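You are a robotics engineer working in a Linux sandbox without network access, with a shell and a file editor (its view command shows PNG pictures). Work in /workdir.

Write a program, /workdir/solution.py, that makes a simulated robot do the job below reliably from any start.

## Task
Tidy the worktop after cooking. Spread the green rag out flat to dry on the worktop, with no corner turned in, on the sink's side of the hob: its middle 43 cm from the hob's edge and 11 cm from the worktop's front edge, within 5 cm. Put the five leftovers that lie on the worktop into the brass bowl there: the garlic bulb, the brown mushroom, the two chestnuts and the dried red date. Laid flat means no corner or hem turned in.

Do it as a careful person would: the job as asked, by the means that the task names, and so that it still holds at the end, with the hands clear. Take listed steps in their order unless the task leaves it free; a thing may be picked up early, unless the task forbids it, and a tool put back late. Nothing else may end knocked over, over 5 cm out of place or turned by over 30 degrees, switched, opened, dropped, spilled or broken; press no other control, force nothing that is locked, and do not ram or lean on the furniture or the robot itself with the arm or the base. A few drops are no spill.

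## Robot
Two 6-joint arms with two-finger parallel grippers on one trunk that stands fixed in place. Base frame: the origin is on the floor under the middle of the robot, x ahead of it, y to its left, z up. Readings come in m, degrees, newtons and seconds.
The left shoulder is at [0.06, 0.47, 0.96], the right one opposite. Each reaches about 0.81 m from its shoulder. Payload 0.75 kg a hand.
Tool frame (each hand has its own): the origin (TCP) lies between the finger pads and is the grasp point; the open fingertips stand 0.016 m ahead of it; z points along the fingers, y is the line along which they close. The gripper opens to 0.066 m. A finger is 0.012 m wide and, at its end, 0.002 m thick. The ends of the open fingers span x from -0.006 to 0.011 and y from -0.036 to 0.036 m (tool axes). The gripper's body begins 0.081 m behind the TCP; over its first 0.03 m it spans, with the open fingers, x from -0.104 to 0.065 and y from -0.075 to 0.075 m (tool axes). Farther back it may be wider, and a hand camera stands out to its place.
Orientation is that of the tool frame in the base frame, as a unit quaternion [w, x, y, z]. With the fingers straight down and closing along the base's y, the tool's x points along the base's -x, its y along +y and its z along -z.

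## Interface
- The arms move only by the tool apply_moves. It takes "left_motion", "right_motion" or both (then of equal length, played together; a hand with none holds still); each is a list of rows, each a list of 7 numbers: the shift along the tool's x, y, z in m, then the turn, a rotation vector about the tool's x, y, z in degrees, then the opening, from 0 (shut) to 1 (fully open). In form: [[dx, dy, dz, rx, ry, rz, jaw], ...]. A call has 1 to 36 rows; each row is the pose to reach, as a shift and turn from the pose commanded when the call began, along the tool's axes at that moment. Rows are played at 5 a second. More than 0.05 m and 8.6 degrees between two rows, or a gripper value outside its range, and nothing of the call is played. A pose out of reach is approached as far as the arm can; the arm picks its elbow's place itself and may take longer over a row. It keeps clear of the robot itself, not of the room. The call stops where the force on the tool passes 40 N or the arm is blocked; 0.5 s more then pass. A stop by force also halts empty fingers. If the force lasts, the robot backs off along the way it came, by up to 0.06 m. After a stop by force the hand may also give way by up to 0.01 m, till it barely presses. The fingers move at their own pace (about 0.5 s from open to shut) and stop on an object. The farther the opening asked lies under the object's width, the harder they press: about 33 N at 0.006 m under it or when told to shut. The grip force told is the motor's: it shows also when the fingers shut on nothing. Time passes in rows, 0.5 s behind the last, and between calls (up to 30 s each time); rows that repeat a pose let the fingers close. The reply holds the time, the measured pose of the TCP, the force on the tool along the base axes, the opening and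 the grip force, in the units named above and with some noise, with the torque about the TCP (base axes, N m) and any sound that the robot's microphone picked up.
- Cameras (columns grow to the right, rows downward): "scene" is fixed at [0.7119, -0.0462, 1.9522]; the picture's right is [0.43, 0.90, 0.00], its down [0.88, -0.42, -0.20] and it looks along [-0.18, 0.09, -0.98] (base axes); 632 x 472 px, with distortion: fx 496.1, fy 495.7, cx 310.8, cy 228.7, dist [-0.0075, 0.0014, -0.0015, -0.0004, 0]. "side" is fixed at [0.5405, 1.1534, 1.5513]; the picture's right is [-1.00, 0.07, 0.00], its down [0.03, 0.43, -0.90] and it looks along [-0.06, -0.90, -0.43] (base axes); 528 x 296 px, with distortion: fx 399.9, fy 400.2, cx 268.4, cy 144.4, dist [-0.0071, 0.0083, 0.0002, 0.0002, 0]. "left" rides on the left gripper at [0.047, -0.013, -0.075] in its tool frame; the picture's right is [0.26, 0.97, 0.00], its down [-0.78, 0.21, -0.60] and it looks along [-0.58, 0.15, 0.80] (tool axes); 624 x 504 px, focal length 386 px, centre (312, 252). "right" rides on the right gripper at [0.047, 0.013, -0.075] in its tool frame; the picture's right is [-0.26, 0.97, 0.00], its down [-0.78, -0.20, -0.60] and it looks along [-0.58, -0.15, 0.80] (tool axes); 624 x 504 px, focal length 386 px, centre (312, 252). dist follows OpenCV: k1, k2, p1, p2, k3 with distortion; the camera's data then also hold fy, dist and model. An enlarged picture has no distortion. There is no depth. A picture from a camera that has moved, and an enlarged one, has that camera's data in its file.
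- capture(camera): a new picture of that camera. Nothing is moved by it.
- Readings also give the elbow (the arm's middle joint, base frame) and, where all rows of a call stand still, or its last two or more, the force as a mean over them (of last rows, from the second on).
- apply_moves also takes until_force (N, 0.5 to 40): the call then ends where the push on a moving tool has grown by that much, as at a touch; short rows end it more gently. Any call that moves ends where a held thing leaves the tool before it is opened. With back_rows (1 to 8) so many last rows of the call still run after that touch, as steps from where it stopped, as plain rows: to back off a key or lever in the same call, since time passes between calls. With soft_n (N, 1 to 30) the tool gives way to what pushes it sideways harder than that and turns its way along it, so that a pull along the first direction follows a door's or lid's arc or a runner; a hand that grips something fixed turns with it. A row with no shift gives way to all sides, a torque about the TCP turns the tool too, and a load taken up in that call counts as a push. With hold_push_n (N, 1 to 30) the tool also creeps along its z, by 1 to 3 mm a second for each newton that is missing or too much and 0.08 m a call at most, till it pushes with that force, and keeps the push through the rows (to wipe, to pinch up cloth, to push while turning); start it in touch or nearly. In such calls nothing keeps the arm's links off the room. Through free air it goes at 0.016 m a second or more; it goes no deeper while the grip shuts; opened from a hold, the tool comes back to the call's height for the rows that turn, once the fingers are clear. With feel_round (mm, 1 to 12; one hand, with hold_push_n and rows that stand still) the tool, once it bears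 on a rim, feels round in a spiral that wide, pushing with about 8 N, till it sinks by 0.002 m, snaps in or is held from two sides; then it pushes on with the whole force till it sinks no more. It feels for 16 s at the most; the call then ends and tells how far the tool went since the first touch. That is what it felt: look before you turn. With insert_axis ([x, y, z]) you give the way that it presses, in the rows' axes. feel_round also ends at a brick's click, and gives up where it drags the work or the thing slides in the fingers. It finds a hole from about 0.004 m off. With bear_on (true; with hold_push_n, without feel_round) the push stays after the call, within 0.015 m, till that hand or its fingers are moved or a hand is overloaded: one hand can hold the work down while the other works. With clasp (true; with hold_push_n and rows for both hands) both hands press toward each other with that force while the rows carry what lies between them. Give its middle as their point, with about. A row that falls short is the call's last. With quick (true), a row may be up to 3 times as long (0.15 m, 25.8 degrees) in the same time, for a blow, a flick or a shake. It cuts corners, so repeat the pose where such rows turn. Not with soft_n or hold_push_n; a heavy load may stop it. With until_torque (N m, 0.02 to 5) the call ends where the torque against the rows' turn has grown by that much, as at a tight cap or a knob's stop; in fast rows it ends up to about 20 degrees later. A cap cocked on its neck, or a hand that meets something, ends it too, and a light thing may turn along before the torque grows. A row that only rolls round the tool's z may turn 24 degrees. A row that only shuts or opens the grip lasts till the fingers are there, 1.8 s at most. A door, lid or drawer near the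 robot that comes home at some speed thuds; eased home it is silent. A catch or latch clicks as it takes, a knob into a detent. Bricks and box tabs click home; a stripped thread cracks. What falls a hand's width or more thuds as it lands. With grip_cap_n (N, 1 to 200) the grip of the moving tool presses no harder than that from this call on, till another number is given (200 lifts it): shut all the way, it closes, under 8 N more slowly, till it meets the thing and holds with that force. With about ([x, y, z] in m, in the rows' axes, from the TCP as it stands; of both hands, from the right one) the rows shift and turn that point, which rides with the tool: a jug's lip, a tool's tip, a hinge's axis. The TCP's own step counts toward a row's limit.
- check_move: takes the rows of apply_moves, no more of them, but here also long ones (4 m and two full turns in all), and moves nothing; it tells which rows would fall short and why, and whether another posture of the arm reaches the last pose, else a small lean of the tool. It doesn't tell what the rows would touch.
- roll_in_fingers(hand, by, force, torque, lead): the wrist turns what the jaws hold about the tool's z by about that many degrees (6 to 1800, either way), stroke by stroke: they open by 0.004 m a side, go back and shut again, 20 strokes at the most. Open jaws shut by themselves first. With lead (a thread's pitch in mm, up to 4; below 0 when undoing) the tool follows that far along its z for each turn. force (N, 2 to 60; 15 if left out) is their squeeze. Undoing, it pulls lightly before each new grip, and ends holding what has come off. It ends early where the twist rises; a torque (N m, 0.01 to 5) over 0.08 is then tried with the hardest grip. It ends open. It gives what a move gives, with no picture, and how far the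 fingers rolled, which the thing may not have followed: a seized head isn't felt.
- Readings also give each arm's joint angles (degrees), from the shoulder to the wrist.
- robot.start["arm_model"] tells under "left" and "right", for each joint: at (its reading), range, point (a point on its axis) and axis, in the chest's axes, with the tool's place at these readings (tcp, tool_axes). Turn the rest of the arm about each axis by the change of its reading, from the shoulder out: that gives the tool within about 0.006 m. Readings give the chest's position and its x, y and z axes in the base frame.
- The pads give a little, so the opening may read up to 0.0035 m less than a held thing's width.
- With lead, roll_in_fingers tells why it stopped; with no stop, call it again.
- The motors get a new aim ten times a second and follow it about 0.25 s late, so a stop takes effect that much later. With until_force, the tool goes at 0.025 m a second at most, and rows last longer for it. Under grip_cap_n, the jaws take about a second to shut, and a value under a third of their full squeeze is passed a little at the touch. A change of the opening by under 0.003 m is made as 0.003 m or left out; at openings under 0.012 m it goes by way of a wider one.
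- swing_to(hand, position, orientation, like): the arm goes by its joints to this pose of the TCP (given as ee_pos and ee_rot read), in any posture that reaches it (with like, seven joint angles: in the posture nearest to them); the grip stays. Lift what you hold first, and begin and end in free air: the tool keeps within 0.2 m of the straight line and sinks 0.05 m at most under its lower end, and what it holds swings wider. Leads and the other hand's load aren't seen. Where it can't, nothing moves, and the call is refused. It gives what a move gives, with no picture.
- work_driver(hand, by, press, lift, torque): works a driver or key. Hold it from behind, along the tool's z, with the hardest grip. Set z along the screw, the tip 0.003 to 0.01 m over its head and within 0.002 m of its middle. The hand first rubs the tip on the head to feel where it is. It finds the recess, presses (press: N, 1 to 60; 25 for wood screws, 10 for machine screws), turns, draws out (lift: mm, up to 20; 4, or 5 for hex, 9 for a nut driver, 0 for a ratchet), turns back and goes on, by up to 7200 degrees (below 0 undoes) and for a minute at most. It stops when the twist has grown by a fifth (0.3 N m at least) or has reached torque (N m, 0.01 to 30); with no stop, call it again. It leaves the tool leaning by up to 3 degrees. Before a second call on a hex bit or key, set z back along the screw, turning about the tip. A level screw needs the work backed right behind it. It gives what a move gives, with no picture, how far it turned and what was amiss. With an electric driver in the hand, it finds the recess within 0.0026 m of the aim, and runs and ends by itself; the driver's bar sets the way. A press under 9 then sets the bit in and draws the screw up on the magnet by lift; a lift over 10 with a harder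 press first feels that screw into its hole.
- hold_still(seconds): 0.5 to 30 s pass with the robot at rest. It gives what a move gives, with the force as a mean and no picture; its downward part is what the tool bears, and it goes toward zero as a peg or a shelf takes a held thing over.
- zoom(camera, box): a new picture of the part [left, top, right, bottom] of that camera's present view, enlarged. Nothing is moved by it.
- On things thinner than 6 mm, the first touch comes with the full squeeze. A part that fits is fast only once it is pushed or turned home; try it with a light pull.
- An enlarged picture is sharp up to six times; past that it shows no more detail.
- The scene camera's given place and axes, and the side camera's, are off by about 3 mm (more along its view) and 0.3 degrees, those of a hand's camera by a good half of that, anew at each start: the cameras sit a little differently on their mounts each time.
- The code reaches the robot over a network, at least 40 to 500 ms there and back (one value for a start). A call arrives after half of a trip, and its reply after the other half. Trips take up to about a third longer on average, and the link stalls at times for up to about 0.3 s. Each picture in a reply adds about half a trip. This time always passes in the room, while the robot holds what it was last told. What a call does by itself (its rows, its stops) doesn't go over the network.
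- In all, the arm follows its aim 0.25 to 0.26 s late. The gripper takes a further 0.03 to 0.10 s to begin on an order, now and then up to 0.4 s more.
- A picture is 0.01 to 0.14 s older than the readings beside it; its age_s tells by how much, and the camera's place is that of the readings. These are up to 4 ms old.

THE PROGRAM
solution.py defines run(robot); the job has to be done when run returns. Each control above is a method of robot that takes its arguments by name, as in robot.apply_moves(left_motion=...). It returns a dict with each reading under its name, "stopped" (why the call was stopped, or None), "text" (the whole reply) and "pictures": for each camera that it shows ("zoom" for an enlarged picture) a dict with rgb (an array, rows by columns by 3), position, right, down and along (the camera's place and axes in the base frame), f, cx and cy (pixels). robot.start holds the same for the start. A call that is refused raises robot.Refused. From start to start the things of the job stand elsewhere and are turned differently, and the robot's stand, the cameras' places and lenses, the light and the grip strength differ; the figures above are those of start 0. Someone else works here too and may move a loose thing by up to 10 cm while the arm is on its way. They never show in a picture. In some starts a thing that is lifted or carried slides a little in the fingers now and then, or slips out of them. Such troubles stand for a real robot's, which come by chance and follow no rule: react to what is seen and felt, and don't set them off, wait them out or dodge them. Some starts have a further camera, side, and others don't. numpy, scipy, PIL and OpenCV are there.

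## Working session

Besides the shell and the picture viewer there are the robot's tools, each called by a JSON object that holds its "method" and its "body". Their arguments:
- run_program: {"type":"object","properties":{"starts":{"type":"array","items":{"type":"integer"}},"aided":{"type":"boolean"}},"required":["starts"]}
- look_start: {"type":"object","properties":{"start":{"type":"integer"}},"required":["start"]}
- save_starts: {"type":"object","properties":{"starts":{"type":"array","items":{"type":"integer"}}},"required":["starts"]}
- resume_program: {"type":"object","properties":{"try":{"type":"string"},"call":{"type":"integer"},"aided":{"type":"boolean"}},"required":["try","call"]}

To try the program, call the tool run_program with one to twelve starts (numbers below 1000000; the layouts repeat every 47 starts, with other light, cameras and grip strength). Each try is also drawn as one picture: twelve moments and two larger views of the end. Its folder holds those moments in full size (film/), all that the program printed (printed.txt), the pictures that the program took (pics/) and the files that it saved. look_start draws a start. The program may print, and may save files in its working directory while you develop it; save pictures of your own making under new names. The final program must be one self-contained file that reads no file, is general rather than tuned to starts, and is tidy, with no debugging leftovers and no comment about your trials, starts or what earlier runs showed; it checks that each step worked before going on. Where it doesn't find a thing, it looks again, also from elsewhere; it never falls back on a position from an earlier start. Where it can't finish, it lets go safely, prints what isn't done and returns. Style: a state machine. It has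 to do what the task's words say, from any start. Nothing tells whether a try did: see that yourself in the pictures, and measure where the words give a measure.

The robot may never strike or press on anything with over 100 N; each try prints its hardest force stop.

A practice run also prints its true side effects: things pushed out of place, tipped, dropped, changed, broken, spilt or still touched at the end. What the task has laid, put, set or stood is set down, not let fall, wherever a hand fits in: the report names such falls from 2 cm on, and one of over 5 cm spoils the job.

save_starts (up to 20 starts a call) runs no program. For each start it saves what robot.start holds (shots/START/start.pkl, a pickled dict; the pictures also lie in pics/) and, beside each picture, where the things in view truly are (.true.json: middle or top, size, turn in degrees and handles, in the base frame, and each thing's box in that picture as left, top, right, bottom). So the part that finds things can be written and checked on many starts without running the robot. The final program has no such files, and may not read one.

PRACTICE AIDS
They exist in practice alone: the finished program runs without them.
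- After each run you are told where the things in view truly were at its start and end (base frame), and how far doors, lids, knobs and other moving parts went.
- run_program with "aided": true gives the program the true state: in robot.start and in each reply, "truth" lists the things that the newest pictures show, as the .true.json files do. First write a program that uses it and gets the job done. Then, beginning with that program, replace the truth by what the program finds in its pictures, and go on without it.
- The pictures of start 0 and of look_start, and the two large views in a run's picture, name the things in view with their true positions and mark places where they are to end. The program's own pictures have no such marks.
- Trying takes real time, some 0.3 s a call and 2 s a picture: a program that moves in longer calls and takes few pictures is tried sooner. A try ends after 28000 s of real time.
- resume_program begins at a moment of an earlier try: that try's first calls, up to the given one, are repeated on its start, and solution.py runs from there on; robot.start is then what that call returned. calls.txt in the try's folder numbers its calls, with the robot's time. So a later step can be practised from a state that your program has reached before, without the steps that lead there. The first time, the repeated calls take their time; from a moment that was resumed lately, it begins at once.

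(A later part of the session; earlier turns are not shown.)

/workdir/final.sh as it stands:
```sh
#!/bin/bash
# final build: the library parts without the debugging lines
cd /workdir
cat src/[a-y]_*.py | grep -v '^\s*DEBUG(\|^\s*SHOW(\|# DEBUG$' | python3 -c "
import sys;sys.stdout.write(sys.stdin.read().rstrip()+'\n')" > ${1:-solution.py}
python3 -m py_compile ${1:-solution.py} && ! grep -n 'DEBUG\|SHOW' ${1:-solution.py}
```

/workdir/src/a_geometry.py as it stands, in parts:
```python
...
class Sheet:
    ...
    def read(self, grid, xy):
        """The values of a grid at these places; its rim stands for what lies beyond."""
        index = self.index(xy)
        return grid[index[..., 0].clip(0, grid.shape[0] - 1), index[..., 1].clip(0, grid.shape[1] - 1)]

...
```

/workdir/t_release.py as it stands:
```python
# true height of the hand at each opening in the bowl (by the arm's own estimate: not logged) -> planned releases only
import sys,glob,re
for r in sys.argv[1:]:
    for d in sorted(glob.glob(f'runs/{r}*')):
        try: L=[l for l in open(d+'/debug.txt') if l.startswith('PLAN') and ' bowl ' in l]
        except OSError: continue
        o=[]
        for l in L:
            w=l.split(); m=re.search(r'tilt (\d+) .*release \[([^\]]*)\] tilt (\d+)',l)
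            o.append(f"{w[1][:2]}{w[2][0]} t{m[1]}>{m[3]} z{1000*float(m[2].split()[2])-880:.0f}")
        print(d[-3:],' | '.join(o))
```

{"method": "run_program", "body": {"starts": [768,769,770,773,815,817,820,839]}}

```text
start 768: the program ran to its end; ended at 279 s after 158 calls; force stops 0; side effects: none; picture: runs/065_start768/film.png
truly, at the start (base frame, m): green rag middle [0.56, 0.349, 0.881], its own corners [[0.495, 0.409, 0.881], [0.528, 0.266, 0.881], [0.625, 0.29, 0.881], [0.591, 0.431, 0.881]], 100% lying open; worktop top [0.64, -0.05, 0.88], turned -90.0 degrees; dried jujube middle [0.485, -0.225, 0.888], turned -90.0 degrees; brass bowl middle [0.515, -0.064, 0.908], turned -90.0 degrees; garlic bulb middle [0.638, -0.162, 0.898], turned 126.0 degrees; shiitake mushroom middle [0.564, 0.122, 0.897], turned 0.0 degrees; chestnut middle [0.485, 0.125, 0.89], turned -90.0 degrees; chestnut middle [0.485, 0.18, 0.89], turned -90.0 degrees
truly, at the end (base frame, m): green rag middle [0.589, 0.138, 0.881], its own corners [[0.537, 0.209, 0.881], [0.543, 0.062, 0.881], [0.642, 0.067, 0.881], [0.635, 0.213, 0.881]], 100% lying open; worktop top [0.64, -0.05, 0.88], turned -90.0 degrees; dried jujube middle [0.51, -0.045, 0.892], turned -59.0 degrees; brass bowl middle [0.515, -0.063, 0.908], turned -89.0 degrees; garlic bulb middle [0.499, -0.08, 0.921], turned 105.0 degrees; shiitake mushroom middle [0.527, -0.044, 0.919], turned 33.0 degrees; chestnut middle [0.533, -0.065, 0.894], turned -94.0 degrees; chestnut middle [0.504, -0.075, 0.894], turned -100.0 degrees
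truly, parts that move: top kitchen drawer slides from 0 (shut) to 400 (open) mm: 0 at the start, 0 to 0 on the way, 0 at the end; tap lever turns from 0 (shut) to 55 (open) degrees: 0 at the start, 0 to 0 on the way, 0 at the end
The rag is laid out and the leftovers are in the bowl.

start 769: the program ran to its end; ended at 211 s after 136 calls; force stops 0; side effects: shiitake mushroom was let fall 2 cm into its place; chestnut was let fall 3 cm into its place; chestnut was let fall 2 cm into its place; picture: runs/065_start769/film.png
truly, at the start (base frame, m): green rag middle [0.56, 0.349, 0.881], its own corners [[0.495, 0.409, 0.881], [0.528, 0.266, 0.881], [0.625, 0.29, 0.881], [0.591, 0.431, 0.881]], 100% lying open; worktop top [0.64, -0.05, 0.88], turned -90.0 degrees; dried jujube middle [0.485, -0.225, 0.888], turned -90.0 degrees; brass bowl middle [0.515, -0.064, 0.908], turned -90.0 degrees; garlic bulb middle [0.564, -0.233, 0.898], turned -87.0 degrees; shiitake mushroom middle [0.559, 0.049, 0.897], turned -51.0 degrees; chestnut middle [0.485, 0.125, 0.89], turned -90.0 degrees; chestnut middle [0.485, 0.18, 0.89], turned -90.0 degrees
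truly, at the end (base frame, m): green rag middle [0.586, 0.136, 0.881], its own corners [[0.532, 0.208, 0.881], [0.54, 0.06, 0.881], [0.639, 0.065, 0.881], [0.63, 0.212, 0.881]], 100% lying open; worktop top [0.64, -0.05, 0.88], turned -90.0 degrees; dried jujube middle [0.522, -0.049, 0.892], turned -52.0 degrees; brass bowl middle [0.515, -0.064, 0.908], turned -90.0 degrees; garlic bulb middle [0.495, -0.078, 0.921], turned -95.0 degrees; shiitake mushroom middle [0.537, -0.062, 0.915], turned -32.0 degrees; chestnut middle [0.496, -0.063, 0.895], turned -149.0 degrees; chestnut middle [0.518, -0.082, 0.894], turned -113.0 degrees
truly, parts that move: top kitchen drawer slides from 0 (shut) to 400 (open) mm: 0 at the start, 0 to 0 on the way, 0 at the end; tap lever turns from 0 (shut) to 55 (open) degrees: 0 at the start, 0 to 0 on the way, 0 at the end
The rag is laid out and the leftovers are in the bowl.

start 770: the program ran to its end; ended at 267 s after 178 calls; force stops 0; side effects: none; picture: runs/065_start770/film.png
truly, at the start (base frame, m): green rag middle [0.56, 0.349, 0.881], its own corners [[0.495, 0.409, 0.881], [0.528, 0.266, 0.881], [0.625, 0.289, 0.881], [0.591, 0.431, 0.881]], 100% lying open; worktop top [0.64, -0.05, 0.88], turned -90.0 degrees; dried jujube middle [0.485, -0.225, 0.888], turned -90.0 degrees; brass bowl middle [0.515, -0.064, 0.908], turned -90.0 degrees; garlic bulb middle [0.552, -0.174, 0.898], turned 69.0 degrees; shiitake mushroom middle [0.614, 0.125, 0.897], turned -141.0 degrees; chestnut middle [0.485, 0.125, 0.89], turned -90.0 degrees; chestnut middle [0.485, 0.18, 0.89], turned -90.0 degrees
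truly, at the end (base frame, m): green rag middle [0.587, 0.137, 0.881], its own corners [[0.534, 0.209, 0.881], [0.54, 0.062, 0.881], [0.639, 0.066, 0.881], [0.632, 0.212, 0.881]], 100% lying open; worktop top [0.64, -0.05, 0.88], turned -90.0 degrees; dried jujube middle [0.501, -0.079, 0.893], turned -113.0 degrees; brass bowl middle [0.515, -0.064, 0.908], turned -90.0 degrees; garlic bulb middle [0.541, -0.045, 0.932], turned -13.0 degrees; shiitake mushroom middle [0.516, -0.085, 0.915], turned -147.0 degrees; chestnut middle [0.523, -0.06, 0.894], turned -100.0 degrees; chestnut middle [0.538, -0.054, 0.903], turned -134.0 degrees
truly, parts that move: top kitchen drawer slides from 0 (shut) to 400 (open) mm: 0 at the start, 0 to 0 on the way, 0 at the end; tap lever turns from 0 (shut) to 55 (open) degrees: 0 at the start, 0 to 0 on the way, 0 at the end
The rag is laid out and the leftovers are in the bowl.

start 773: the program ran to its end; ended at 358 s after 177 calls; force stops 0; side effects: chestnut was let fall 3 cm into its place; picture: runs/065_start773/film.png
truly, at the start (base frame, m): green rag middle [0.56, 0.349, 0.881], its own corners [[0.495, 0.409, 0.881], [0.528, 0.266, 0.881], [0.625, 0.29, 0.881], [0.591, 0.431, 0.881]], 100% lying open; worktop top [0.64, -0.05, 0.88], turned -90.0 degrees; dried jujube middle [0.485, -0.225, 0.888], turned -90.0 degrees; brass bowl middle [0.515, -0.064, 0.908], turned -90.0 degrees; garlic bulb middle [0.571, -0.204, 0.898], turned -171.0 degrees; shiitake mushroom middle [0.551, 0.117, 0.897], turned -33.0 degrees; chestnut middle [0.485, 0.125, 0.89], turned -90.0 degrees; chestnut middle [0.485, 0.18, 0.89], turned -90.0 degrees
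truly, at the end (base frame, m): green rag middle [0.584, 0.137, 0.881], its own corners [[0.531, 0.208, 0.881], [0.538, 0.061, 0.881], [0.636, 0.067, 0.881], [0.629, 0.212, 0.881]], 100% lying open; worktop top [0.64, -0.05, 0.88], turned -90.0 degrees; dried jujube middle [0.532, -0.078, 0.892], turned -34.0 degrees; brass bowl middle [0.515, -0.064, 0.908], turned -90.0 degrees; garlic bulb middle [0.511, -0.089, 0.917], turned -158.0 degrees; shiitake mushroom middle [0.517, -0.051, 0.905], turned 26.0 degrees; chestnut middle [0.496, -0.08, 0.895], turned -80.0 degrees; chestnut middle [0.494, -0.049, 0.904], turned -104.0 degrees
truly, parts that move: top kitchen drawer slides from 0 (shut) to 400 (open) mm: 0 at the start, 0 to 0 on the way, 0 at the end; tap lever turns from 0 (shut) to 55 (open) degrees: 0 at the start, 0 to 0 on the way, 0 at the end
The rag is laid out and the leftovers are in the bowl.

start 815: the program ran to its end; ended at 253 s after 158 calls; force stops 0; side effects: chestnut was let fall 3 cm into its place; picture: runs/065_start815/film.png
truly, at the start (base frame, m): green rag middle [0.56, 0.349, 0.881], its own corners [[0.495, 0.409, 0.881], [0.528, 0.266, 0.881], [0.625, 0.289, 0.881], [0.591, 0.431, 0.881]], 100% lying open; worktop top [0.64, -0.05, 0.88], turned -90.0 degrees; dried jujube middle [0.485, -0.225, 0.888], turned -90.0 degrees; brass bowl middle [0.515, -0.064, 0.908], turned -90.0 degrees; garlic bulb middle [0.638, -0.162, 0.898], turned 126.0 degrees; shiitake mushroom middle [0.564, 0.122, 0.897], turned 0.0 degrees; chestnut middle [0.485, 0.125, 0.89], turned -90.0 degrees; chestnut middle [0.485, 0.18, 0.89], turned -90.0 degrees
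truly, at the end (base frame, m): green rag middle [0.587, 0.137, 0.881], its own corners [[0.533, 0.206, 0.881], [0.542, 0.061, 0.881], [0.641, 0.068, 0.881], [0.63, 0.212, 0.881]], 100% lying open; worktop top [0.64, -0.05, 0.88], turned -90.0 degrees; dried jujube middle [0.506, -0.046, 0.892], turned -42.0 degrees; brass bowl middle [0.516, -0.063, 0.908], turned -90.0 degrees; garlic bulb middle [0.502, -0.082, 0.921], turned 98.0 degrees; shiitake mushroom middle [0.533, -0.046, 0.921], turned 43.0 degrees; chestnut middle [0.528, -0.06, 0.894], turned -108.0 degrees; chestnut middle [0.503, -0.076, 0.894], turned -101.0 degrees
truly, parts that move: top kitchen drawer slides from 0 (shut) to 400 (open) mm: 0 at the start, 0 to 0 on the way, 0 at the end; tap lever turns from 0 (shut) to 55 (open) degrees: 0 at the start, 0 to 0 on the way, 0 at the end
The rag is laid out and the leftovers are in the bowl.

start 817: the program ran to its end; ended at 262 s after 165 calls; force stops 0; side effects: shiitake mushroom was let fall 3 cm into its place; picture: runs/065_start817/film.png
truly, at the start (base frame, m): green rag middle [0.56, 0.349, 0.881], its own corners [[0.495, 0.409, 0.881], [0.528, 0.266, 0.881], [0.625, 0.289, 0.881], [0.591, 0.431, 0.881]], 100% lying open; worktop top [0.64, -0.05, 0.88], turned -90.0 degrees; dried jujube middle [0.485, -0.225, 0.888], turned -90.0 degrees; brass bowl middle [0.515, -0.064, 0.908], turned -90.0 degrees; garlic bulb middle [0.552, -0.174, 0.898], turned 69.0 degrees; shiitake mushroom middle [0.614, 0.125, 0.897], turned -141.0 degrees; chestnut middle [0.485, 0.125, 0.89], turned -90.0 degrees; chestnut middle [0.485, 0.18, 0.89], turned -90.0 degrees
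truly, at the end (base frame, m): green rag middle [0.588, 0.141, 0.881], its own corners [[0.537, 0.214, 0.881], [0.539, 0.067, 0.881], [0.638, 0.069, 0.881], [0.635, 0.215, 0.881]], 100% lying open; worktop top [0.64, -0.05, 0.88], turned -90.0 degrees; dried jujube middle [0.5, -0.072, 0.893], turned -36.0 degrees; brass bowl middle [0.517, -0.063, 0.908], turned -92.0 degrees; garlic bulb middle [0.535, -0.045, 0.918], turned 75.0 degrees; shiitake mushroom middle [0.53, -0.08, 0.907], turned -157.0 degrees; chestnut middle [0.524, -0.048, 0.894], turned -106.0 degrees; chestnut middle [0.501, -0.045, 0.901], turned -59.0 degrees
truly, parts that move: top kitchen drawer slides from 0 (shut) to 400 (open) mm: 0 at the start, 0 to 0 on the way, 0 at the end; tap lever turns from 0 (shut) to 55 (open) degrees: 0 at the start, 0 to 0 on the way, 0 at the end
The garlic isn't where it was.
The rag is laid out and the leftovers are in the bowl.

start 820: the program ran to its end; ended at 310 s after 161 calls; force stops 0; side effects: shiitake mushroom was let fall 2 cm into its place; picture: runs/065_start820/film.png
truly, at the start (base frame, m): green rag middle [0.56, 0.349, 0.881], its own corners [[0.495, 0.409, 0.881], [0.528, 0.266, 0.881], [0.625, 0.29, 0.881], [0.591, 0.431, 0.881]], 100% lying open; worktop top [0.64, -0.05, 0.88], turned -90.0 degrees; dried jujube middle [0.485, -0.225, 0.888], turned -90.0 degrees; brass bowl middle [0.515, -0.064, 0.908], turned -90.0 degrees; garlic bulb middle [0.571, -0.204, 0.898], turned -171.0 degrees; shiitake mushroom middle [0.551, 0.117, 0.897], turned -33.0 degrees; chestnut middle [0.485, 0.125, 0.89], turned -90.0 degrees; chestnut middle [0.485, 0.18, 0.89], turned -90.0 degrees
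truly, at the end (base frame, m): green rag middle [0.586, 0.139, 0.881], its own corners [[0.536, 0.211, 0.881], [0.539, 0.064, 0.881], [0.637, 0.067, 0.881], [0.633, 0.213, 0.881]], 100% lying open; worktop top [0.64, -0.05, 0.88], turned -90.0 degrees; dried jujube middle [0.501, -0.072, 0.892], turned -99.0 degrees; brass bowl middle [0.515, -0.064, 0.908], turned -90.0 degrees; garlic bulb middle [0.489, -0.074, 0.915], turned 165.0 degrees; shiitake mushroom middle [0.512, -0.046, 0.912], turned 9.0 degrees; chestnut middle [0.536, -0.059, 0.894], turned -99.0 degrees; chestnut middle [0.52, -0.088, 0.895], turned 179.0 degrees
truly, parts that move: top kitchen drawer slides from 0 (shut) to 400 (open) mm: 0 at the start, 0 to 0 on the way, 0 at the end; tap lever turns from 0 (shut) to 55 (open) degrees: 0 at the start, 0 to 0 on the way, 0 at the end
Stopped in carry: stopped in row 15 (right hand): the held thing left the tool; the commanded pose is now the measured one
The chestnut isn't where it was.
The rag is laid out and the leftovers are in the bowl.

start 839: the program ran to its end; ended at 315 s after 185 calls; force stops 0; side effects: shiitake mushroom was let fall 3 cm into its place; picture: runs/065_start839/film.png
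truly, at the start (base frame, m): green rag middle [0.56, 0.349, 0.881], its own corners [[0.495, 0.409, 0.881], [0.528, 0.266, 0.881], [0.625, 0.29, 0.881], [0.591, 0.431, 0.881]], 100% lying open; worktop top [0.64, -0.05, 0.88], turned -90.0 degrees; dried jujube middle [0.485, -0.225, 0.888], turned -90.0 degrees; brass bowl middle [0.515, -0.064, 0.908], turned -90.0 degrees; garlic bulb middle [0.575, -0.215, 0.898], turned 107.0 degrees; shiitake mushroom middle [0.597, 0.129, 0.897], turned -73.0 degrees; chestnut middle [0.485, 0.125, 0.89], turned -90.0 degrees; chestnut middle [0.485, 0.18, 0.89], turned -90.0 degrees
truly, at the end (base frame, m): green rag middle [0.585, 0.136, 0.881], its own corners [[0.529, 0.203, 0.881], [0.542, 0.057, 0.881], [0.64, 0.069, 0.881], [0.627, 0.213, 0.881]], 100% lying open; worktop top [0.64, -0.05, 0.88], turned -90.0 degrees; dried jujube middle [0.513, -0.042, 0.892], turned -73.0 degrees; brass bowl middle [0.515, -0.064, 0.908], turned -90.0 degrees; garlic bulb middle [0.497, -0.055, 0.924], turned 23.0 degrees; shiitake mushroom middle [0.524, -0.072, 0.904], turned -53.0 degrees; chestnut middle [0.487, -0.062, 0.896], turned -88.0 degrees; chestnut middle [0.534, -0.037, 0.908], turned -65.0 degrees
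truly, parts that move: top kitchen drawer slides from 0 (shut) to 400 (open) mm: 0 at the start, 0 to 0 on the way, 0 at the end; tap lever turns from 0 (shut) to 55 (open) degrees: 0 at the start, 0 to 0 on the way, 0 at the end
The rag is laid out and the leftovers are in the bowl.
```

```bash
cd /workdir && python3 t_release.py 064 065; for d in runs/064* runs/065*; do echo ${d: -3} $(grep -h "^PLAN" $d/debug.txt | grep -v slide | awk '{printf "%s-%s-%s ", substr($2,1,2), substr($3,1,1), substr($4,1,1)}'); done
```

```text
792 dar t0>24 z31 | chl t20>48 z52 | mur t52>32 z48 | chr t54>24 z52 | gar t12>16 z59
768 dar t0>24 z30 | chr t54>32 z38 | mur t48>32 z50 | chr t50>24 z52 | gar t36>16 z59
769 dar t0>24 z31 | chl t16>48 z55 | mur t50>32 z57 | chr t54>24 z51 | gar t8>24 z55
770 dar t0>24 z34 | chr t54>32 z38 | chr t50>32 z38 | mul t28>48 z61 | gar t16>32 z53
773 dar t0>24 z35 | mur t50>32 z48 | chr t54>16 z52 | chr t4>16 z52 | gar t12>24 z61
815 dar t0>24 z34 | chr t54>32 z39 | mur t54>32 z48 | chr t50>24 z52 | gar t36>16 z59
817 dar t0>24 z33 | chr t54>32 z37 | mul t24>56 z63 | chr t50>40 z49 | gar t20>32 z52 | gar t16>32 z51
820 dar t0>24 z35 | chr t54>32 z39 | mur t52>32 z50 | chr t0>24 z51 | gar t16>16 z59
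839 dar t0>24 z28 | chr t52>24 z36 | mul t24>48 z58 | chr t54>32 z52 | gar t20>24 z63
792 mu-l-w da-r-b ch-l-b mu-r-b ch-l-w ch-r-b ga-r-b
768 mu-l-w da-r-b ch-r-b mu-r-b ch-l-w ch-r-b ga-r-b
769 mu-l-w da-r-b ch-l-b mu-r-b ch-r-b ga-r-b
770 mu-l-w da-r-b ch-r-b ch-l-w ch-r-b mu-l-b ga-r-w ga-r-b
773 mu-l-w da-r-b mu-r-b ch-r-b ch-l-w ch-r-w ch-r-b ga-r-b
815 mu-l-w da-r-b ch-r-b mu-r-b ch-l-w ch-r-b ga-r-b
817 mu-l-w da-r-b ch-r-b mu-l-b ch-l-w ch-r-b ga-r-b ga-r-b
820 mu-l-w da-r-b ch-r-b mu-r-b ch-l-w ch-r-w ch-r-b ga-r-b
839 mu-l-w ch-l-w da-r-b ch-r-b mu-l-b ch-l-w ch-r-b ga-r-b
```

```bash
cd /workdir && for f in src/[b-f]_*.py; do python3 - "$f" <<'EOF'
import sys
p=sys.argv[1]; s=open(p).read()
open(p,'w').write('\n\n'+s.strip('\n')+'\n')
EOF
done; python3 - <<'EOF'
p='/workdir/src/a_geometry.py'; s=open(p).read(); open(p,'w').write(s.rstrip('\n')+'\n')
EOF
./final.sh; awk 'length>120{print FNR": "length}' solution.py; diff final_v3.py solution.py; cp solution.py final_v4.py; grep -n -i "open(\|pickle\|truth\|import os\|trial\|earlier run" solution.py; grep -n "^import\|^from" solution.py
python3 - <<'EOF'
import ast,re
src=open('/workdir/solution.py').read(); t=ast.parse(src)
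names=[n.name for n in ast.walk(t) if isinstance(n,(ast.FunctionDef,ast.ClassDef))]
names+=[x.id for n in t.body if isinstance(n,ast.Assign) for tg in n.targets for x in ast.walk(tg) if isinstance(x,ast.Name)]
print('unused:',[n for n in names if len(re.findall(r'\b'+n+r'\b',src))<2 and not n.startswith('__')])
EOF
```

```text
219a220
> HEAP_GIVE = 0.008                                       # how far one more of them can nestle into their heap
484a486
> 
576a579
> 
808a812
> 
828c832
< HIGH = {DATE: 0.028, CHESTNUT: 0.028, MUSHROOM: 0.036, GARLIC: 0.040}   # let go higher up, a thing may tumble
---
> HIGH = {DATE: 0.020, CHESTNUT: 0.020, MUSHROOM: 0.036, GARLIC: 0.040}   # let go higher up, a thing may tumble
848c852
<     """How high things stand over each place of the worktop."""
---
>     """How high things stand over each place of the worktop, without those that are to be moved."""
858c862,863
<         heights[heap] = np.maximum(heights[heap], HEAP_TOP)
---
>         nestling = any(thing.kind in (DATE, CHESTNUT) for thing in without)
>         heights[heap] = np.maximum(heights[heap], HEAP_TOP - HEAP_GIVE * nestling)
2:from collections import Counter
3:from dataclasses import dataclass, replace
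5:import cv2
6:import numpy as np
7:from scipy.optimize import least_squares
8:from scipy.spatial.transform import Rotation
unused: []
```

{"method": "run_program", "body": {"starts": [850]}}

```text
start 850: the program ran to its end; ended at 243 s after 138 calls; force stops 0; side effects: none; picture: runs/066_start850/film.png
truly, at the start (base frame, m): green rag middle [0.56, 0.249, 0.881], its own corners [[0.495, 0.309, 0.881], [0.528, 0.166, 0.881], [0.625, 0.19, 0.881], [0.591, 0.331, 0.881]], 100% lying open; worktop top [0.64, -0.15, 0.88], turned -90.0 degrees; dried jujube middle [0.485, -0.325, 0.888], turned -90.0 degrees; brass bowl middle [0.515, -0.164, 0.908], turned -90.0 degrees; garlic bulb middle [0.589, -0.318, 0.898], turned -10.0 degrees; shiitake mushroom middle [0.558, 0.026, 0.897], turned -84.0 degrees; chestnut middle [0.485, 0.025, 0.89], turned -90.0 degrees; chestnut middle [0.485, 0.08, 0.89], turned -90.0 degrees
truly, at the end (base frame, m): green rag middle [0.583, 0.042, 0.881], its own corners [[0.529, 0.113, 0.881], [0.539, -0.036, 0.881], [0.638, -0.026, 0.881], [0.626, 0.119, 0.881]], 100% lying open; worktop top [0.64, -0.15, 0.88], turned -90.0 degrees; dried jujube middle [0.517, -0.162, 0.892], turned -69.0 degrees; brass bowl middle [0.515, -0.164, 0.908], turned -90.0 degrees; garlic bulb middle [0.509, -0.184, 0.911], turned -2.0 degrees; shiitake mushroom middle [0.521, -0.143, 0.917], turned -79.0 degrees; chestnut middle [0.488, -0.157, 0.897], turned -94.0 degrees; chestnut middle [0.539, -0.167, 0.896], turned -119.0 degrees
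truly, parts that move: top kitchen drawer slides from 0 (shut) to 400 (open) mm: 0 at the start, 0 to 0 on the way, 0 at the end; tap lever turns from 0 (shut) to 55 (open) degrees: 0 at the start, 0 to 0 on the way, 0 at the end
The rag is laid out and the leftovers are in the bowl.
```

{"method": "run_program", "body": {"starts": [849,853,857,861,865,869,873,877,881,885,889,893]}}

```text
start 849: the program ran to its end; ended at 215 s after 124 calls; force stops 0; side effects: none; picture: runs/067_start849/film.png
truly, at the start (base frame, m): green rag middle [0.56, 0.299, 0.881], its own corners [[0.495, 0.359, 0.881], [0.528, 0.216, 0.881], [0.625, 0.239, 0.881], [0.591, 0.381, 0.881]], 100% lying open; worktop top [0.64, -0.1, 0.88], turned -90.0 degrees; dried jujube middle [0.485, -0.275, 0.888], turned -90.0 degrees; brass bowl middle [0.515, -0.114, 0.908], turned -90.0 degrees; garlic bulb middle [0.583, -0.234, 0.898], turned 153.0 degrees; shiitake mushroom middle [0.605, 0.024, 0.897], turned 68.0 degrees; chestnut middle [0.485, 0.075, 0.89], turned -90.0 degrees; chestnut middle [0.485, 0.13, 0.89], turned -90.0 degrees
truly, at the end (base frame, m): green rag middle [0.583, 0.091, 0.881], its own corners [[0.532, 0.164, 0.881], [0.535, 0.016, 0.881], [0.634, 0.019, 0.881], [0.631, 0.164, 0.881]], 100% lying open; worktop top [0.64, -0.1, 0.88], turned -90.0 degrees; dried jujube middle [0.511, -0.132, 0.892], turned -70.0 degrees; brass bowl middle [0.514, -0.113, 0.908], turned -89.0 degrees; garlic bulb middle [0.525, -0.093, 0.92], turned -136.0 degrees; shiitake mushroom middle [0.497, -0.13, 0.919], turned 55.0 degrees; chestnut middle [0.525, -0.095, 0.894], turned -59.0 degrees; chestnut middle [0.501, -0.107, 0.897], turned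 -53.0 degrees
truly, parts that move: top kitchen drawer slides from 0 (shut) to 400 (open) mm: 0 at the start, 0 to 0 on the way, 0 at the end; tap lever turns from 0 (shut) to 55 (open) degrees: 0 at the start, 0 to 0 on the way, 0 at the end
The mushroom isn't where it was.
The rag is laid out and the leftovers are in the bowl.

start 853: the program ran to its end; ended at 245 s after 136 calls; force stops 0; side effects: none; picture: runs/067_start853/film.png
truly, at the start (base frame, m): green rag middle [0.56, 0.299, 0.881], its own corners [[0.495, 0.359, 0.881], [0.528, 0.216, 0.881], [0.625, 0.24, 0.881], [0.591, 0.381, 0.881]], 100% lying open; worktop top [0.64, -0.1, 0.88], turned -90.0 degrees; dried jujube middle [0.485, -0.275, 0.888], turned -90.0 degrees; brass bowl middle [0.515, -0.114, 0.908], turned -90.0 degrees; garlic bulb middle [0.578, -0.307, 0.898], turned 159.0 degrees; shiitake mushroom middle [0.545, 0.031, 0.897], turned -88.0 degrees; chestnut middle [0.485, 0.075, 0.89], turned -90.0 degrees; chestnut middle [0.485, 0.13, 0.89], turned -90.0 degrees
truly, at the end (base frame, m): green rag middle [0.588, 0.092, 0.881], its own corners [[0.536, 0.164, 0.881], [0.541, 0.017, 0.881], [0.64, 0.02, 0.881], [0.633, 0.166, 0.881]], 100% lying open; worktop top [0.64, -0.1, 0.88], turned -90.0 degrees; dried jujube middle [0.495, -0.107, 0.892], turned -10.0 degrees; brass bowl middle [0.515, -0.114, 0.908], turned -90.0 degrees; garlic bulb middle [0.495, -0.127, 0.916], turned 117.0 degrees; shiitake mushroom middle [0.537, -0.113, 0.915], turned -41.0 degrees; chestnut middle [0.519, -0.132, 0.894], turned -100.0 degrees; chestnut middle [0.52, -0.094, 0.894], turned -80.0 degrees
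truly, parts that move: top kitchen drawer slides from 0 (shut) to 400 (open) mm: 0 at the start, 0 to 0 on the way, 0 at the end; tap lever turns from 0 (shut) to 55 (open) degrees: 0 at the start, 0 to 0 on the way, 0 at the end; front ring knob turns from 0 (shut) to 150 (open) degrees: 0 at the start, 0 to 0 on the way, 0 at the end
The rag is laid out and the leftovers are in the bowl.

start 857: the program ran to its end; ended at 232 s after 156 calls; force stops 0; side effects: none; picture: runs/067_start857/film.png
truly, at the start (base frame, m): green rag middle [0.56, 0.299, 0.881], its own corners [[0.495, 0.359, 0.881], [0.528, 0.216, 0.881], [0.625, 0.24, 0.881], [0.591, 0.381, 0.881]], 100% lying open; worktop top [0.64, -0.1, 0.88], turned -90.0 degrees; dried jujube middle [0.485, -0.275, 0.888], turned -90.0 degrees; brass bowl middle [0.515, -0.114, 0.908], turned -90.0 degrees; garlic bulb middle [0.587, -0.296, 0.898], turned 123.0 degrees; shiitake mushroom middle [0.585, 0.08, 0.897], turned -160.0 degrees; chestnut middle [0.485, 0.075, 0.89], turned -90.0 degrees; chestnut middle [0.485, 0.13, 0.89], turned -90.0 degrees
truly, at the end (base frame, m): green rag middle [0.586, 0.092, 0.881], its own corners [[0.536, 0.166, 0.881], [0.537, 0.018, 0.881], [0.636, 0.019, 0.881], [0.634, 0.166, 0.881]], 100% lying open; worktop top [0.64, -0.1, 0.88], turned -90.0 degrees; dried jujube middle [0.515, -0.108, 0.892], turned -51.0 degrees; brass bowl middle [0.515, -0.114, 0.908], turned -90.0 degrees; garlic bulb middle [0.497, -0.131, 0.923], turned 93.0 degrees; shiitake mushroom middle [0.53, -0.099, 0.914], turned -143.0 degrees; chestnut middle [0.494, -0.118, 0.899], turned -62.0 degrees; chestnut middle [0.52, -0.132, 0.895], turned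 -88.0 degrees
truly, parts that move: top kitchen drawer slides from 0 (shut) to 400 (open) mm: 0 at the start, 0 to 0 on the way, 0 at the end; tap lever turns from 0 (shut) to 55 (open) degrees: 0 at the start, 0 to 0 on the way, 0 at the end
The rag is laid out and the leftovers are in the bowl.

start 861: the program ran to its end; ended at 210 s after 136 calls; force stops 0; side effects: none; picture: runs/067_start861/film.png
truly, at the start (base frame, m): green rag middle [0.56, 0.249, 0.881], its own corners [[0.495, 0.309, 0.881], [0.528, 0.166, 0.881], [0.625, 0.189, 0.881], [0.591, 0.331, 0.881]], 100% lying open; worktop top [0.64, -0.15, 0.88], turned -90.0 degrees; dried jujube middle [0.485, -0.325, 0.888], turned -90.0 degrees; brass bowl middle [0.515, -0.164, 0.908], turned -90.0 degrees; garlic bulb middle [0.615, -0.289, 0.898], turned 93.0 degrees; shiitake mushroom middle [0.577, -0.026, 0.897], turned 171.0 degrees; chestnut middle [0.485, 0.025, 0.89], turned -90.0 degrees; chestnut middle [0.485, 0.08, 0.89], turned -90.0 degrees
truly, at the end (base frame, m): green rag middle [0.578, 0.041, 0.881], its own corners [[0.52, 0.109, 0.881], [0.536, -0.037, 0.881], [0.634, -0.027, 0.881], [0.618, 0.119, 0.881]], 100% lying open; worktop top [0.64, -0.15, 0.88], turned -90.0 degrees; dried jujube middle [0.504, -0.147, 0.892], turned -58.0 degrees; brass bowl middle [0.515, -0.164, 0.908], turned -90.0 degrees; garlic bulb middle [0.496, -0.183, 0.922], turned 131.0 degrees; shiitake mushroom middle [0.526, -0.145, 0.916], turned -138.0 degrees; chestnut middle [0.528, -0.164, 0.894], turned -130.0 degrees; chestnut middle [0.504, -0.173, 0.9], turned -54.0 degrees
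truly, parts that move: top kitchen drawer slides from 0 (shut) to 400 (open) mm: 0 at the start, 0 to 0 on the way, 0 at the end; tap lever turns from 0 (shut) to 55 (open) degrees: 0 at the start, 0 to 0 on the way, 0 at the end
The rag is laid out and the leftovers are in the bowl.

start 865: the program ran to its end; ended at 220 s after 144 calls; force stops 0; side effects: none; picture: runs/067_start865/film.png
truly, at the start (base frame, m): green rag middle [0.56, 0.299, 0.881], its own corners [[0.495, 0.359, 0.881], [0.528, 0.216, 0.881], [0.625, 0.239, 0.881], [0.591, 0.381, 0.881]], 100% lying open; worktop top [0.64, -0.1, 0.88], turned -90.0 degrees; dried jujube middle [0.485, -0.275, 0.888], turned -90.0 degrees; brass bowl middle [0.515, -0.114, 0.908], turned -90.0 degrees; garlic bulb middle [0.592, -0.256, 0.898], turned -142.0 degrees; shiitake mushroom middle [0.58, 0.059, 0.897], turned 140.0 degrees; chestnut middle [0.485, 0.075, 0.89], turned -90.0 degrees; chestnut middle [0.485, 0.13, 0.89], turned -90.0 degrees
truly, at the end (base frame, m): green rag middle [0.585, 0.085, 0.881], its own corners [[0.533, 0.158, 0.881], [0.537, 0.01, 0.881], [0.636, 0.014, 0.881], [0.632, 0.159, 0.881]], 100% lying open; worktop top [0.64, -0.1, 0.88], turned -90.0 degrees; dried jujube middle [0.51, -0.133, 0.892], turned -84.0 degrees; brass bowl middle [0.515, -0.114, 0.908], turned -90.0 degrees; garlic bulb middle [0.497, -0.127, 0.916], turned -132.0 degrees; shiitake mushroom middle [0.528, -0.094, 0.923], turned 173.0 degrees; chestnut middle [0.517, -0.1, 0.894], turned -71.0 degrees; chestnut middle [0.536, -0.119, 0.895], turned -73.0 degrees
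truly, parts that move: top kitchen drawer slides from 0 (shut) to 400 (open) mm: 0 at the start, 0 to 0 on the way, 0 at the end; tap lever turns from 0 (shut) to 55 (open) degrees: 0 at the start, 0 to 0 on the way, 0 at the end
The rag is laid out and the leftovers are in the bowl.

start 869: the program ran to its end; ended at 221 s after 128 calls; force stops 0; side effects: shiitake mushroom was let fall 4 cm into its place; picture: runs/067_start869/film.png
truly, at the start (base frame, m): green rag middle [0.56, 0.299, 0.881], its own corners [[0.495, 0.359, 0.881], [0.528, 0.216, 0.881], [0.625, 0.239, 0.881], [0.591, 0.381, 0.881]], 100% lying open; worktop top [0.64, -0.1, 0.88], turned -90.0 degrees; dried jujube middle [0.485, -0.275, 0.888], turned -90.0 degrees; brass bowl middle [0.515, -0.114, 0.908], turned -90.0 degrees; garlic bulb middle [0.637, -0.165, 0.898], turned 72.0 degrees; shiitake mushroom middle [0.561, 0.021, 0.897], turned 119.0 degrees; chestnut middle [0.485, 0.075, 0.89], turned -90.0 degrees; chestnut middle [0.485, 0.13, 0.89], turned -90.0 degrees
truly, at the end (base frame, m): green rag middle [0.586, 0.089, 0.881], its own corners [[0.537, 0.163, 0.881], [0.537, 0.015, 0.881], [0.636, 0.016, 0.881], [0.635, 0.162, 0.881]], 100% lying open; worktop top [0.64, -0.1, 0.88], turned -90.0 degrees; dried jujube middle [0.527, -0.13, 0.892], turned -50.0 degrees; brass bowl middle [0.515, -0.114, 0.908], turned -90.0 degrees; garlic bulb middle [0.538, -0.119, 0.921], turned 48.0 degrees; shiitake mushroom middle [0.499, -0.122, 0.912], turned 78.0 degrees; chestnut middle [0.511, -0.096, 0.894], turned -48.0 degrees; chestnut middle [0.535, -0.105, 0.896], turned -114.0 degrees
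truly, parts that move: top kitchen drawer slides from 0 (shut) to 400 (open) mm: 0 at the start, 0 to 0 on the way, 0 at the end; tap lever turns from 0 (shut) to 55 (open) degrees: 0 at the start, 0 to 0 on the way, 0 at the end; middle kitchen drawer slides from 0 (shut) to 400 (open) mm: 0 at the start, 0 to 0 on the way, 0 at the end
The mushroom isn't where it was.
The rag is laid out and the leftovers are in the bowl.

start 873: the program ran to its end; ended at 204 s after 140 calls; force stops 0; side effects: none; picture: runs/067_start873/film.png
truly, at the start (base frame, m): green rag middle [0.56, 0.249, 0.881], its own corners [[0.495, 0.309, 0.881], [0.528, 0.166, 0.881], [0.625, 0.19, 0.881], [0.591, 0.331, 0.881]], 100% lying open; worktop top [0.64, -0.15, 0.88], turned -90.0 degrees; dried jujube middle [0.485, -0.325, 0.888], turned -90.0 degrees; brass bowl middle [0.515, -0.164, 0.908], turned -90.0 degrees; garlic bulb middle [0.629, -0.271, 0.898], turned 56.0 degrees; shiitake mushroom middle [0.565, -0.025, 0.897], turned -139.0 degrees; chestnut middle [0.485, 0.025, 0.89], turned -90.0 degrees; chestnut middle [0.485, 0.08, 0.89], turned -90.0 degrees
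truly, at the end (base frame, m): green rag middle [0.583, 0.039, 0.881], its own corners [[0.533, 0.111, 0.881], [0.534, -0.036, 0.881], [0.633, -0.034, 0.881], [0.631, 0.112, 0.881]], 100% lying open; worktop top [0.64, -0.15, 0.88], turned -90.0 degrees; dried jujube middle [0.501, -0.147, 0.892], turned -47.0 degrees; brass bowl middle [0.515, -0.164, 0.908], turned -90.0 degrees; garlic bulb middle [0.494, -0.178, 0.91], turned 135.0 degrees; shiitake mushroom middle [0.523, -0.144, 0.916], turned -174.0 degrees; chestnut middle [0.524, -0.162, 0.894], turned -89.0 degrees; chestnut middle [0.537, -0.178, 0.901], turned -156.0 degrees
truly, parts that move: top kitchen drawer slides from 0 (shut) to 400 (open) mm: 0 at the start, 0 to 0 on the way, 0 at the end; tap lever turns from 0 (shut) to 55 (open) degrees: 0 at the start, 0 to 0 on the way, 0 at the end
The rag is laid out and the leftovers are in the bowl.

start 877: the program ran to its end; ended at 219 s after 136 calls; force stops 0; side effects: none; picture: runs/067_start877/film.png
truly, at the start (base frame, m): green rag middle [0.56, 0.299, 0.881], its own corners [[0.495, 0.359, 0.881], [0.528, 0.216, 0.881], [0.625, 0.24, 0.881], [0.591, 0.381, 0.881]], 100% lying open; worktop top [0.64, -0.1, 0.88], turned -90.0 degrees; dried jujube middle [0.485, -0.275, 0.888], turned -90.0 degrees; brass bowl middle [0.515, -0.114, 0.908], turned -90.0 degrees; garlic bulb middle [0.573, -0.227, 0.898], turned 155.0 degrees; shiitake mushroom middle [0.598, 0.003, 0.897], turned 15.0 degrees; chestnut middle [0.485, 0.075, 0.89], turned -90.0 degrees; chestnut middle [0.485, 0.13, 0.89], turned -90.0 degrees
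truly, at the end (base frame, m): green rag middle [0.583, 0.088, 0.881], its own corners [[0.532, 0.161, 0.881], [0.535, 0.013, 0.881], [0.633, 0.015, 0.881], [0.63, 0.161, 0.881]], 100% lying open; worktop top [0.64, -0.1, 0.88], turned -90.0 degrees; dried jujube middle [0.499, -0.102, 0.892], turned -51.0 degrees; brass bowl middle [0.515, -0.114, 0.908], turned -90.0 degrees; garlic bulb middle [0.517, -0.137, 0.922], turned 146.0 degrees; shiitake mushroom middle [0.516, -0.092, 0.917], turned 120.0 degrees; chestnut middle [0.533, -0.112, 0.894], turned -144.0 degrees; chestnut middle [0.509, -0.133, 0.894], turned -166.0 degrees
truly, parts that move: top kitchen drawer slides from 0 (shut) to 400 (open) mm: 0 at the start, 0 to 0 on the way, 0 at the end; middle kitchen drawer slides from 0 (shut) to 400 (open) mm: 0 at the start, 0 to 0 on the way, 0 at the end; tap lever turns from 0 (shut) to 55 (open) degrees: 0 at the start, 0 to 0 on the way, 0 at the end
The rag is laid out and the leftovers are in the bowl.

start 881: the program ran to its end; ended at 231 s after 138 calls; force stops 0; side effects: none; picture: runs/067_start881/film.png
truly, at the start (base frame, m): green rag middle [0.56, 0.299, 0.881], its own corners [[0.495, 0.359, 0.881], [0.528, 0.216, 0.881], [0.625, 0.239, 0.881], [0.591, 0.381, 0.881]], 100% lying open; worktop top [0.64, -0.1, 0.88], turned -90.0 degrees; dried jujube middle [0.485, -0.275, 0.888], turned -90.0 degrees; brass bowl middle [0.515, -0.114, 0.908], turned -90.0 degrees; garlic bulb middle [0.525, -0.219, 0.898], turned -79.0 degrees; shiitake mushroom middle [0.553, 0.096, 0.897], turned -30.0 degrees; chestnut middle [0.485, 0.075, 0.89], turned -90.0 degrees; chestnut middle [0.485, 0.13, 0.89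], turned -90.0 degrees
truly, at the end (base frame, m): green rag middle [0.585, 0.09, 0.881], its own corners [[0.534, 0.164, 0.881], [0.536, 0.015, 0.881], [0.635, 0.018, 0.881], [0.632, 0.164, 0.881]], 100% lying open; worktop top [0.64, -0.1, 0.88], turned -90.0 degrees; dried jujube middle [0.514, -0.106, 0.892], turned -63.0 degrees; brass bowl middle [0.515, -0.114, 0.908], turned -90.0 degrees; garlic bulb middle [0.496, -0.13, 0.925], turned -109.0 degrees; shiitake mushroom middle [0.53, -0.098, 0.915], turned -3.0 degrees; chestnut middle [0.494, -0.116, 0.899], turned -60.0 degrees; chestnut middle [0.517, -0.13, 0.896], turned -89.0 degrees
truly, parts that move: top kitchen drawer slides from 0 (shut) to 400 (open) mm: 0 at the start, 0 to 0 on the way, 0 at the end; tap lever turns from 0 (shut) to 55 (open) degrees: 0 at the start, 0 to 0 on the way, 0 at the end
The rag is laid out and the leftovers are in the bowl.

start 885: the program ran to its end; ended at 205 s after 135 calls; force stops 0; side effects: none; picture: runs/067_start885/film.png
truly, at the start (base frame, m): green rag middle [0.56, 0.299, 0.881], its own corners [[0.495, 0.359, 0.881], [0.528, 0.216, 0.881], [0.625, 0.24, 0.881], [0.591, 0.381, 0.881]], 100% lying open; worktop top [0.64, -0.1, 0.88], turned -90.0 degrees; dried jujube middle [0.485, -0.275, 0.888], turned -90.0 degrees; brass bowl middle [0.515, -0.114, 0.908], turned -90.0 degrees; garlic bulb middle [0.617, -0.215, 0.898], turned 10.0 degrees; shiitake mushroom middle [0.578, 0.091, 0.897], turned 94.0 degrees; chestnut middle [0.485, 0.075, 0.89], turned -90.0 degrees; chestnut middle [0.485, 0.13, 0.89], turned -90.0 degrees
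truly, at the end (base frame, m): green rag middle [0.583, 0.094, 0.881], its own corners [[0.53, 0.166, 0.881], [0.537, 0.018, 0.881], [0.636, 0.023, 0.881], [0.628, 0.17, 0.881]], 100% lying open; worktop top [0.64, -0.1, 0.88], turned -90.0 degrees; dried jujube middle [0.501, -0.097, 0.892], turned -52.0 degrees; brass bowl middle [0.515, -0.114, 0.908], turned -90.0 degrees; garlic bulb middle [0.498, -0.127, 0.922], turned 3.0 degrees; shiitake mushroom middle [0.527, -0.096, 0.918], turned 145.0 degrees; chestnut middle [0.536, -0.111, 0.894], turned -118.0 degrees; chestnut middle [0.508, -0.131, 0.895], turned 170.0 degrees
truly, parts that move: top kitchen drawer slides from 0 (shut) to 400 (open) mm: 0 at the start, 0 to 0 on the way, 0 at the end; tap lever turns from 0 (shut) to 55 (open) degrees: 0 at the start, 0 to 0 on the way, 0 at the end
The rag is laid out and the leftovers are in the bowl.

start 889: the program ran to its end; ended at 234 s after 117 calls; force stops 0; side effects: none; picture: runs/067_start889/film.png
truly, at the start (base frame, m): green rag middle [0.56, 0.299, 0.881], its own corners [[0.495, 0.359, 0.881], [0.528, 0.216, 0.881], [0.625, 0.239, 0.881], [0.591, 0.381, 0.881]], 100% lying open; worktop top [0.64, -0.1, 0.88], turned -90.0 degrees; dried jujube middle [0.485, -0.275, 0.888], turned -90.0 degrees; brass bowl middle [0.515, -0.114, 0.908], turned -90.0 degrees; garlic bulb middle [0.556, -0.227, 0.898], turned 45.0 degrees; shiitake mushroom middle [0.626, -0.048, 0.897], turned -84.0 degrees; chestnut middle [0.485, 0.075, 0.89], turned -90.0 degrees; chestnut middle [0.485, 0.13, 0.89], turned -90.0 degrees
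truly, at the end (base frame, m): green rag middle [0.586, 0.086, 0.881], its own corners [[0.536, 0.159, 0.881], [0.536, 0.011, 0.881], [0.635, 0.013, 0.881], [0.634, 0.159, 0.881]], 100% lying open; worktop top [0.64, -0.1, 0.88], turned -90.0 degrees; dried jujube middle [0.526, -0.095, 0.892], turned -59.0 degrees; brass bowl middle [0.516, -0.11, 0.908], turned -86.0 degrees; garlic bulb middle [0.541, -0.098, 0.915], turned 0.0 degrees; shiitake mushroom middle [0.519, -0.127, 0.909], turned -62.0 degrees; chestnut middle [0.489, -0.113, 0.898], turned -80.0 degrees; chestnut middle [0.507, -0.089, 0.901], turned -128.0 degrees
truly, parts that move: tap lever turns from 0 (shut) to 55 (open) degrees: 0 at the start, 0 to 0 on the way, 0 at the end; top kitchen drawer slides from 0 (shut) to 400 (open) mm: 0 at the start, 0 to 0 on the way, 0 at the end
The rag is laid out and the leftovers are in the bowl.

start 893: the program ran to its end; ended at 222 s after 135 calls; force stops 0; side effects: none; picture: runs/067_start893/film.png
truly, at the start (base frame, m): green rag middle [0.56, 0.299, 0.881], its own corners [[0.495, 0.359, 0.881], [0.528, 0.216, 0.881], [0.625, 0.24, 0.881], [0.591, 0.381, 0.881]], 100% lying open; worktop top [0.64, -0.1, 0.88], turned -90.0 degrees; dried jujube middle [0.485, -0.275, 0.888], turned -90.0 degrees; brass bowl middle [0.515, -0.114, 0.908], turned -90.0 degrees; garlic bulb middle [0.597, -0.22, 0.898], turned -6.0 degrees; shiitake mushroom middle [0.566, 0.041, 0.897], turned -33.0 degrees; chestnut middle [0.485, 0.075, 0.89], turned -90.0 degrees; chestnut middle [0.485, 0.13, 0.89], turned -90.0 degrees
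truly, at the end (base frame, m): green rag middle [0.582, 0.091, 0.881], its own corners [[0.53, 0.164, 0.881], [0.535, 0.016, 0.881], [0.634, 0.02, 0.881], [0.628, 0.165, 0.881]], 100% lying open; worktop top [0.64, -0.1, 0.88], turned -90.0 degrees; dried jujube middle [0.513, -0.112, 0.892], turned -51.0 degrees; brass bowl middle [0.515, -0.114, 0.908], turned -90.0 degrees; garlic bulb middle [0.502, -0.132, 0.912], turned -7.0 degrees; shiitake mushroom middle [0.523, -0.094, 0.918], turned 21.0 degrees; chestnut middle [0.536, -0.12, 0.895], turned -140.0 degrees; chestnut middle [0.491, -0.103, 0.899], turned -107.0 degrees
truly, parts that move: top kitchen drawer slides from 0 (shut) to 400 (open) mm: 0 at the start, 0 to 0 on the way, 0 at the end; tap lever turns from 0 (shut) to 55 (open) degrees: 0 at the start, 0 to 0 on the way, 0 at the end
The rag is laid out and the leftovers are in the bowl.
```

```bash
cd /workdir && ls runs/067_start869/pics | grep -E "(left|right).png" | tr '\n' ' '; python3 - <<'EOF'
import cv2,glob,numpy as np,json
fs=sorted(f for f in glob.glob('runs/067_start869/pics/*.png') if f.endswith(('left.png','right.png')))[4:]
ims=[]
for f in fs:
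    im=cv2.resize(cv2.imread(f),(312,252),interpolation=cv2.INTER_AREA); cv2.putText(im,f.split('/')[-1][:-4],(3,18),0,.6,(0,0,255),2); ims.append(im)
while len(ims)%4: ims.append(np.zeros_like(ims[0]))
cv2.imwrite('v/hand.png',np.vstack([np.hstack(ims[i:i+4]) for i in range(0,len(ims),4)]))
EOF
```

```text
000_left.png 000_right.png 009_left.png 010_right.png 013_left.png 023_left.png 038_right.png 047_right.png 062_right.png 071_right.png 085_right.png 094_right.png 108_left.png 115_left.png 128_right.png 136_right.png 
```

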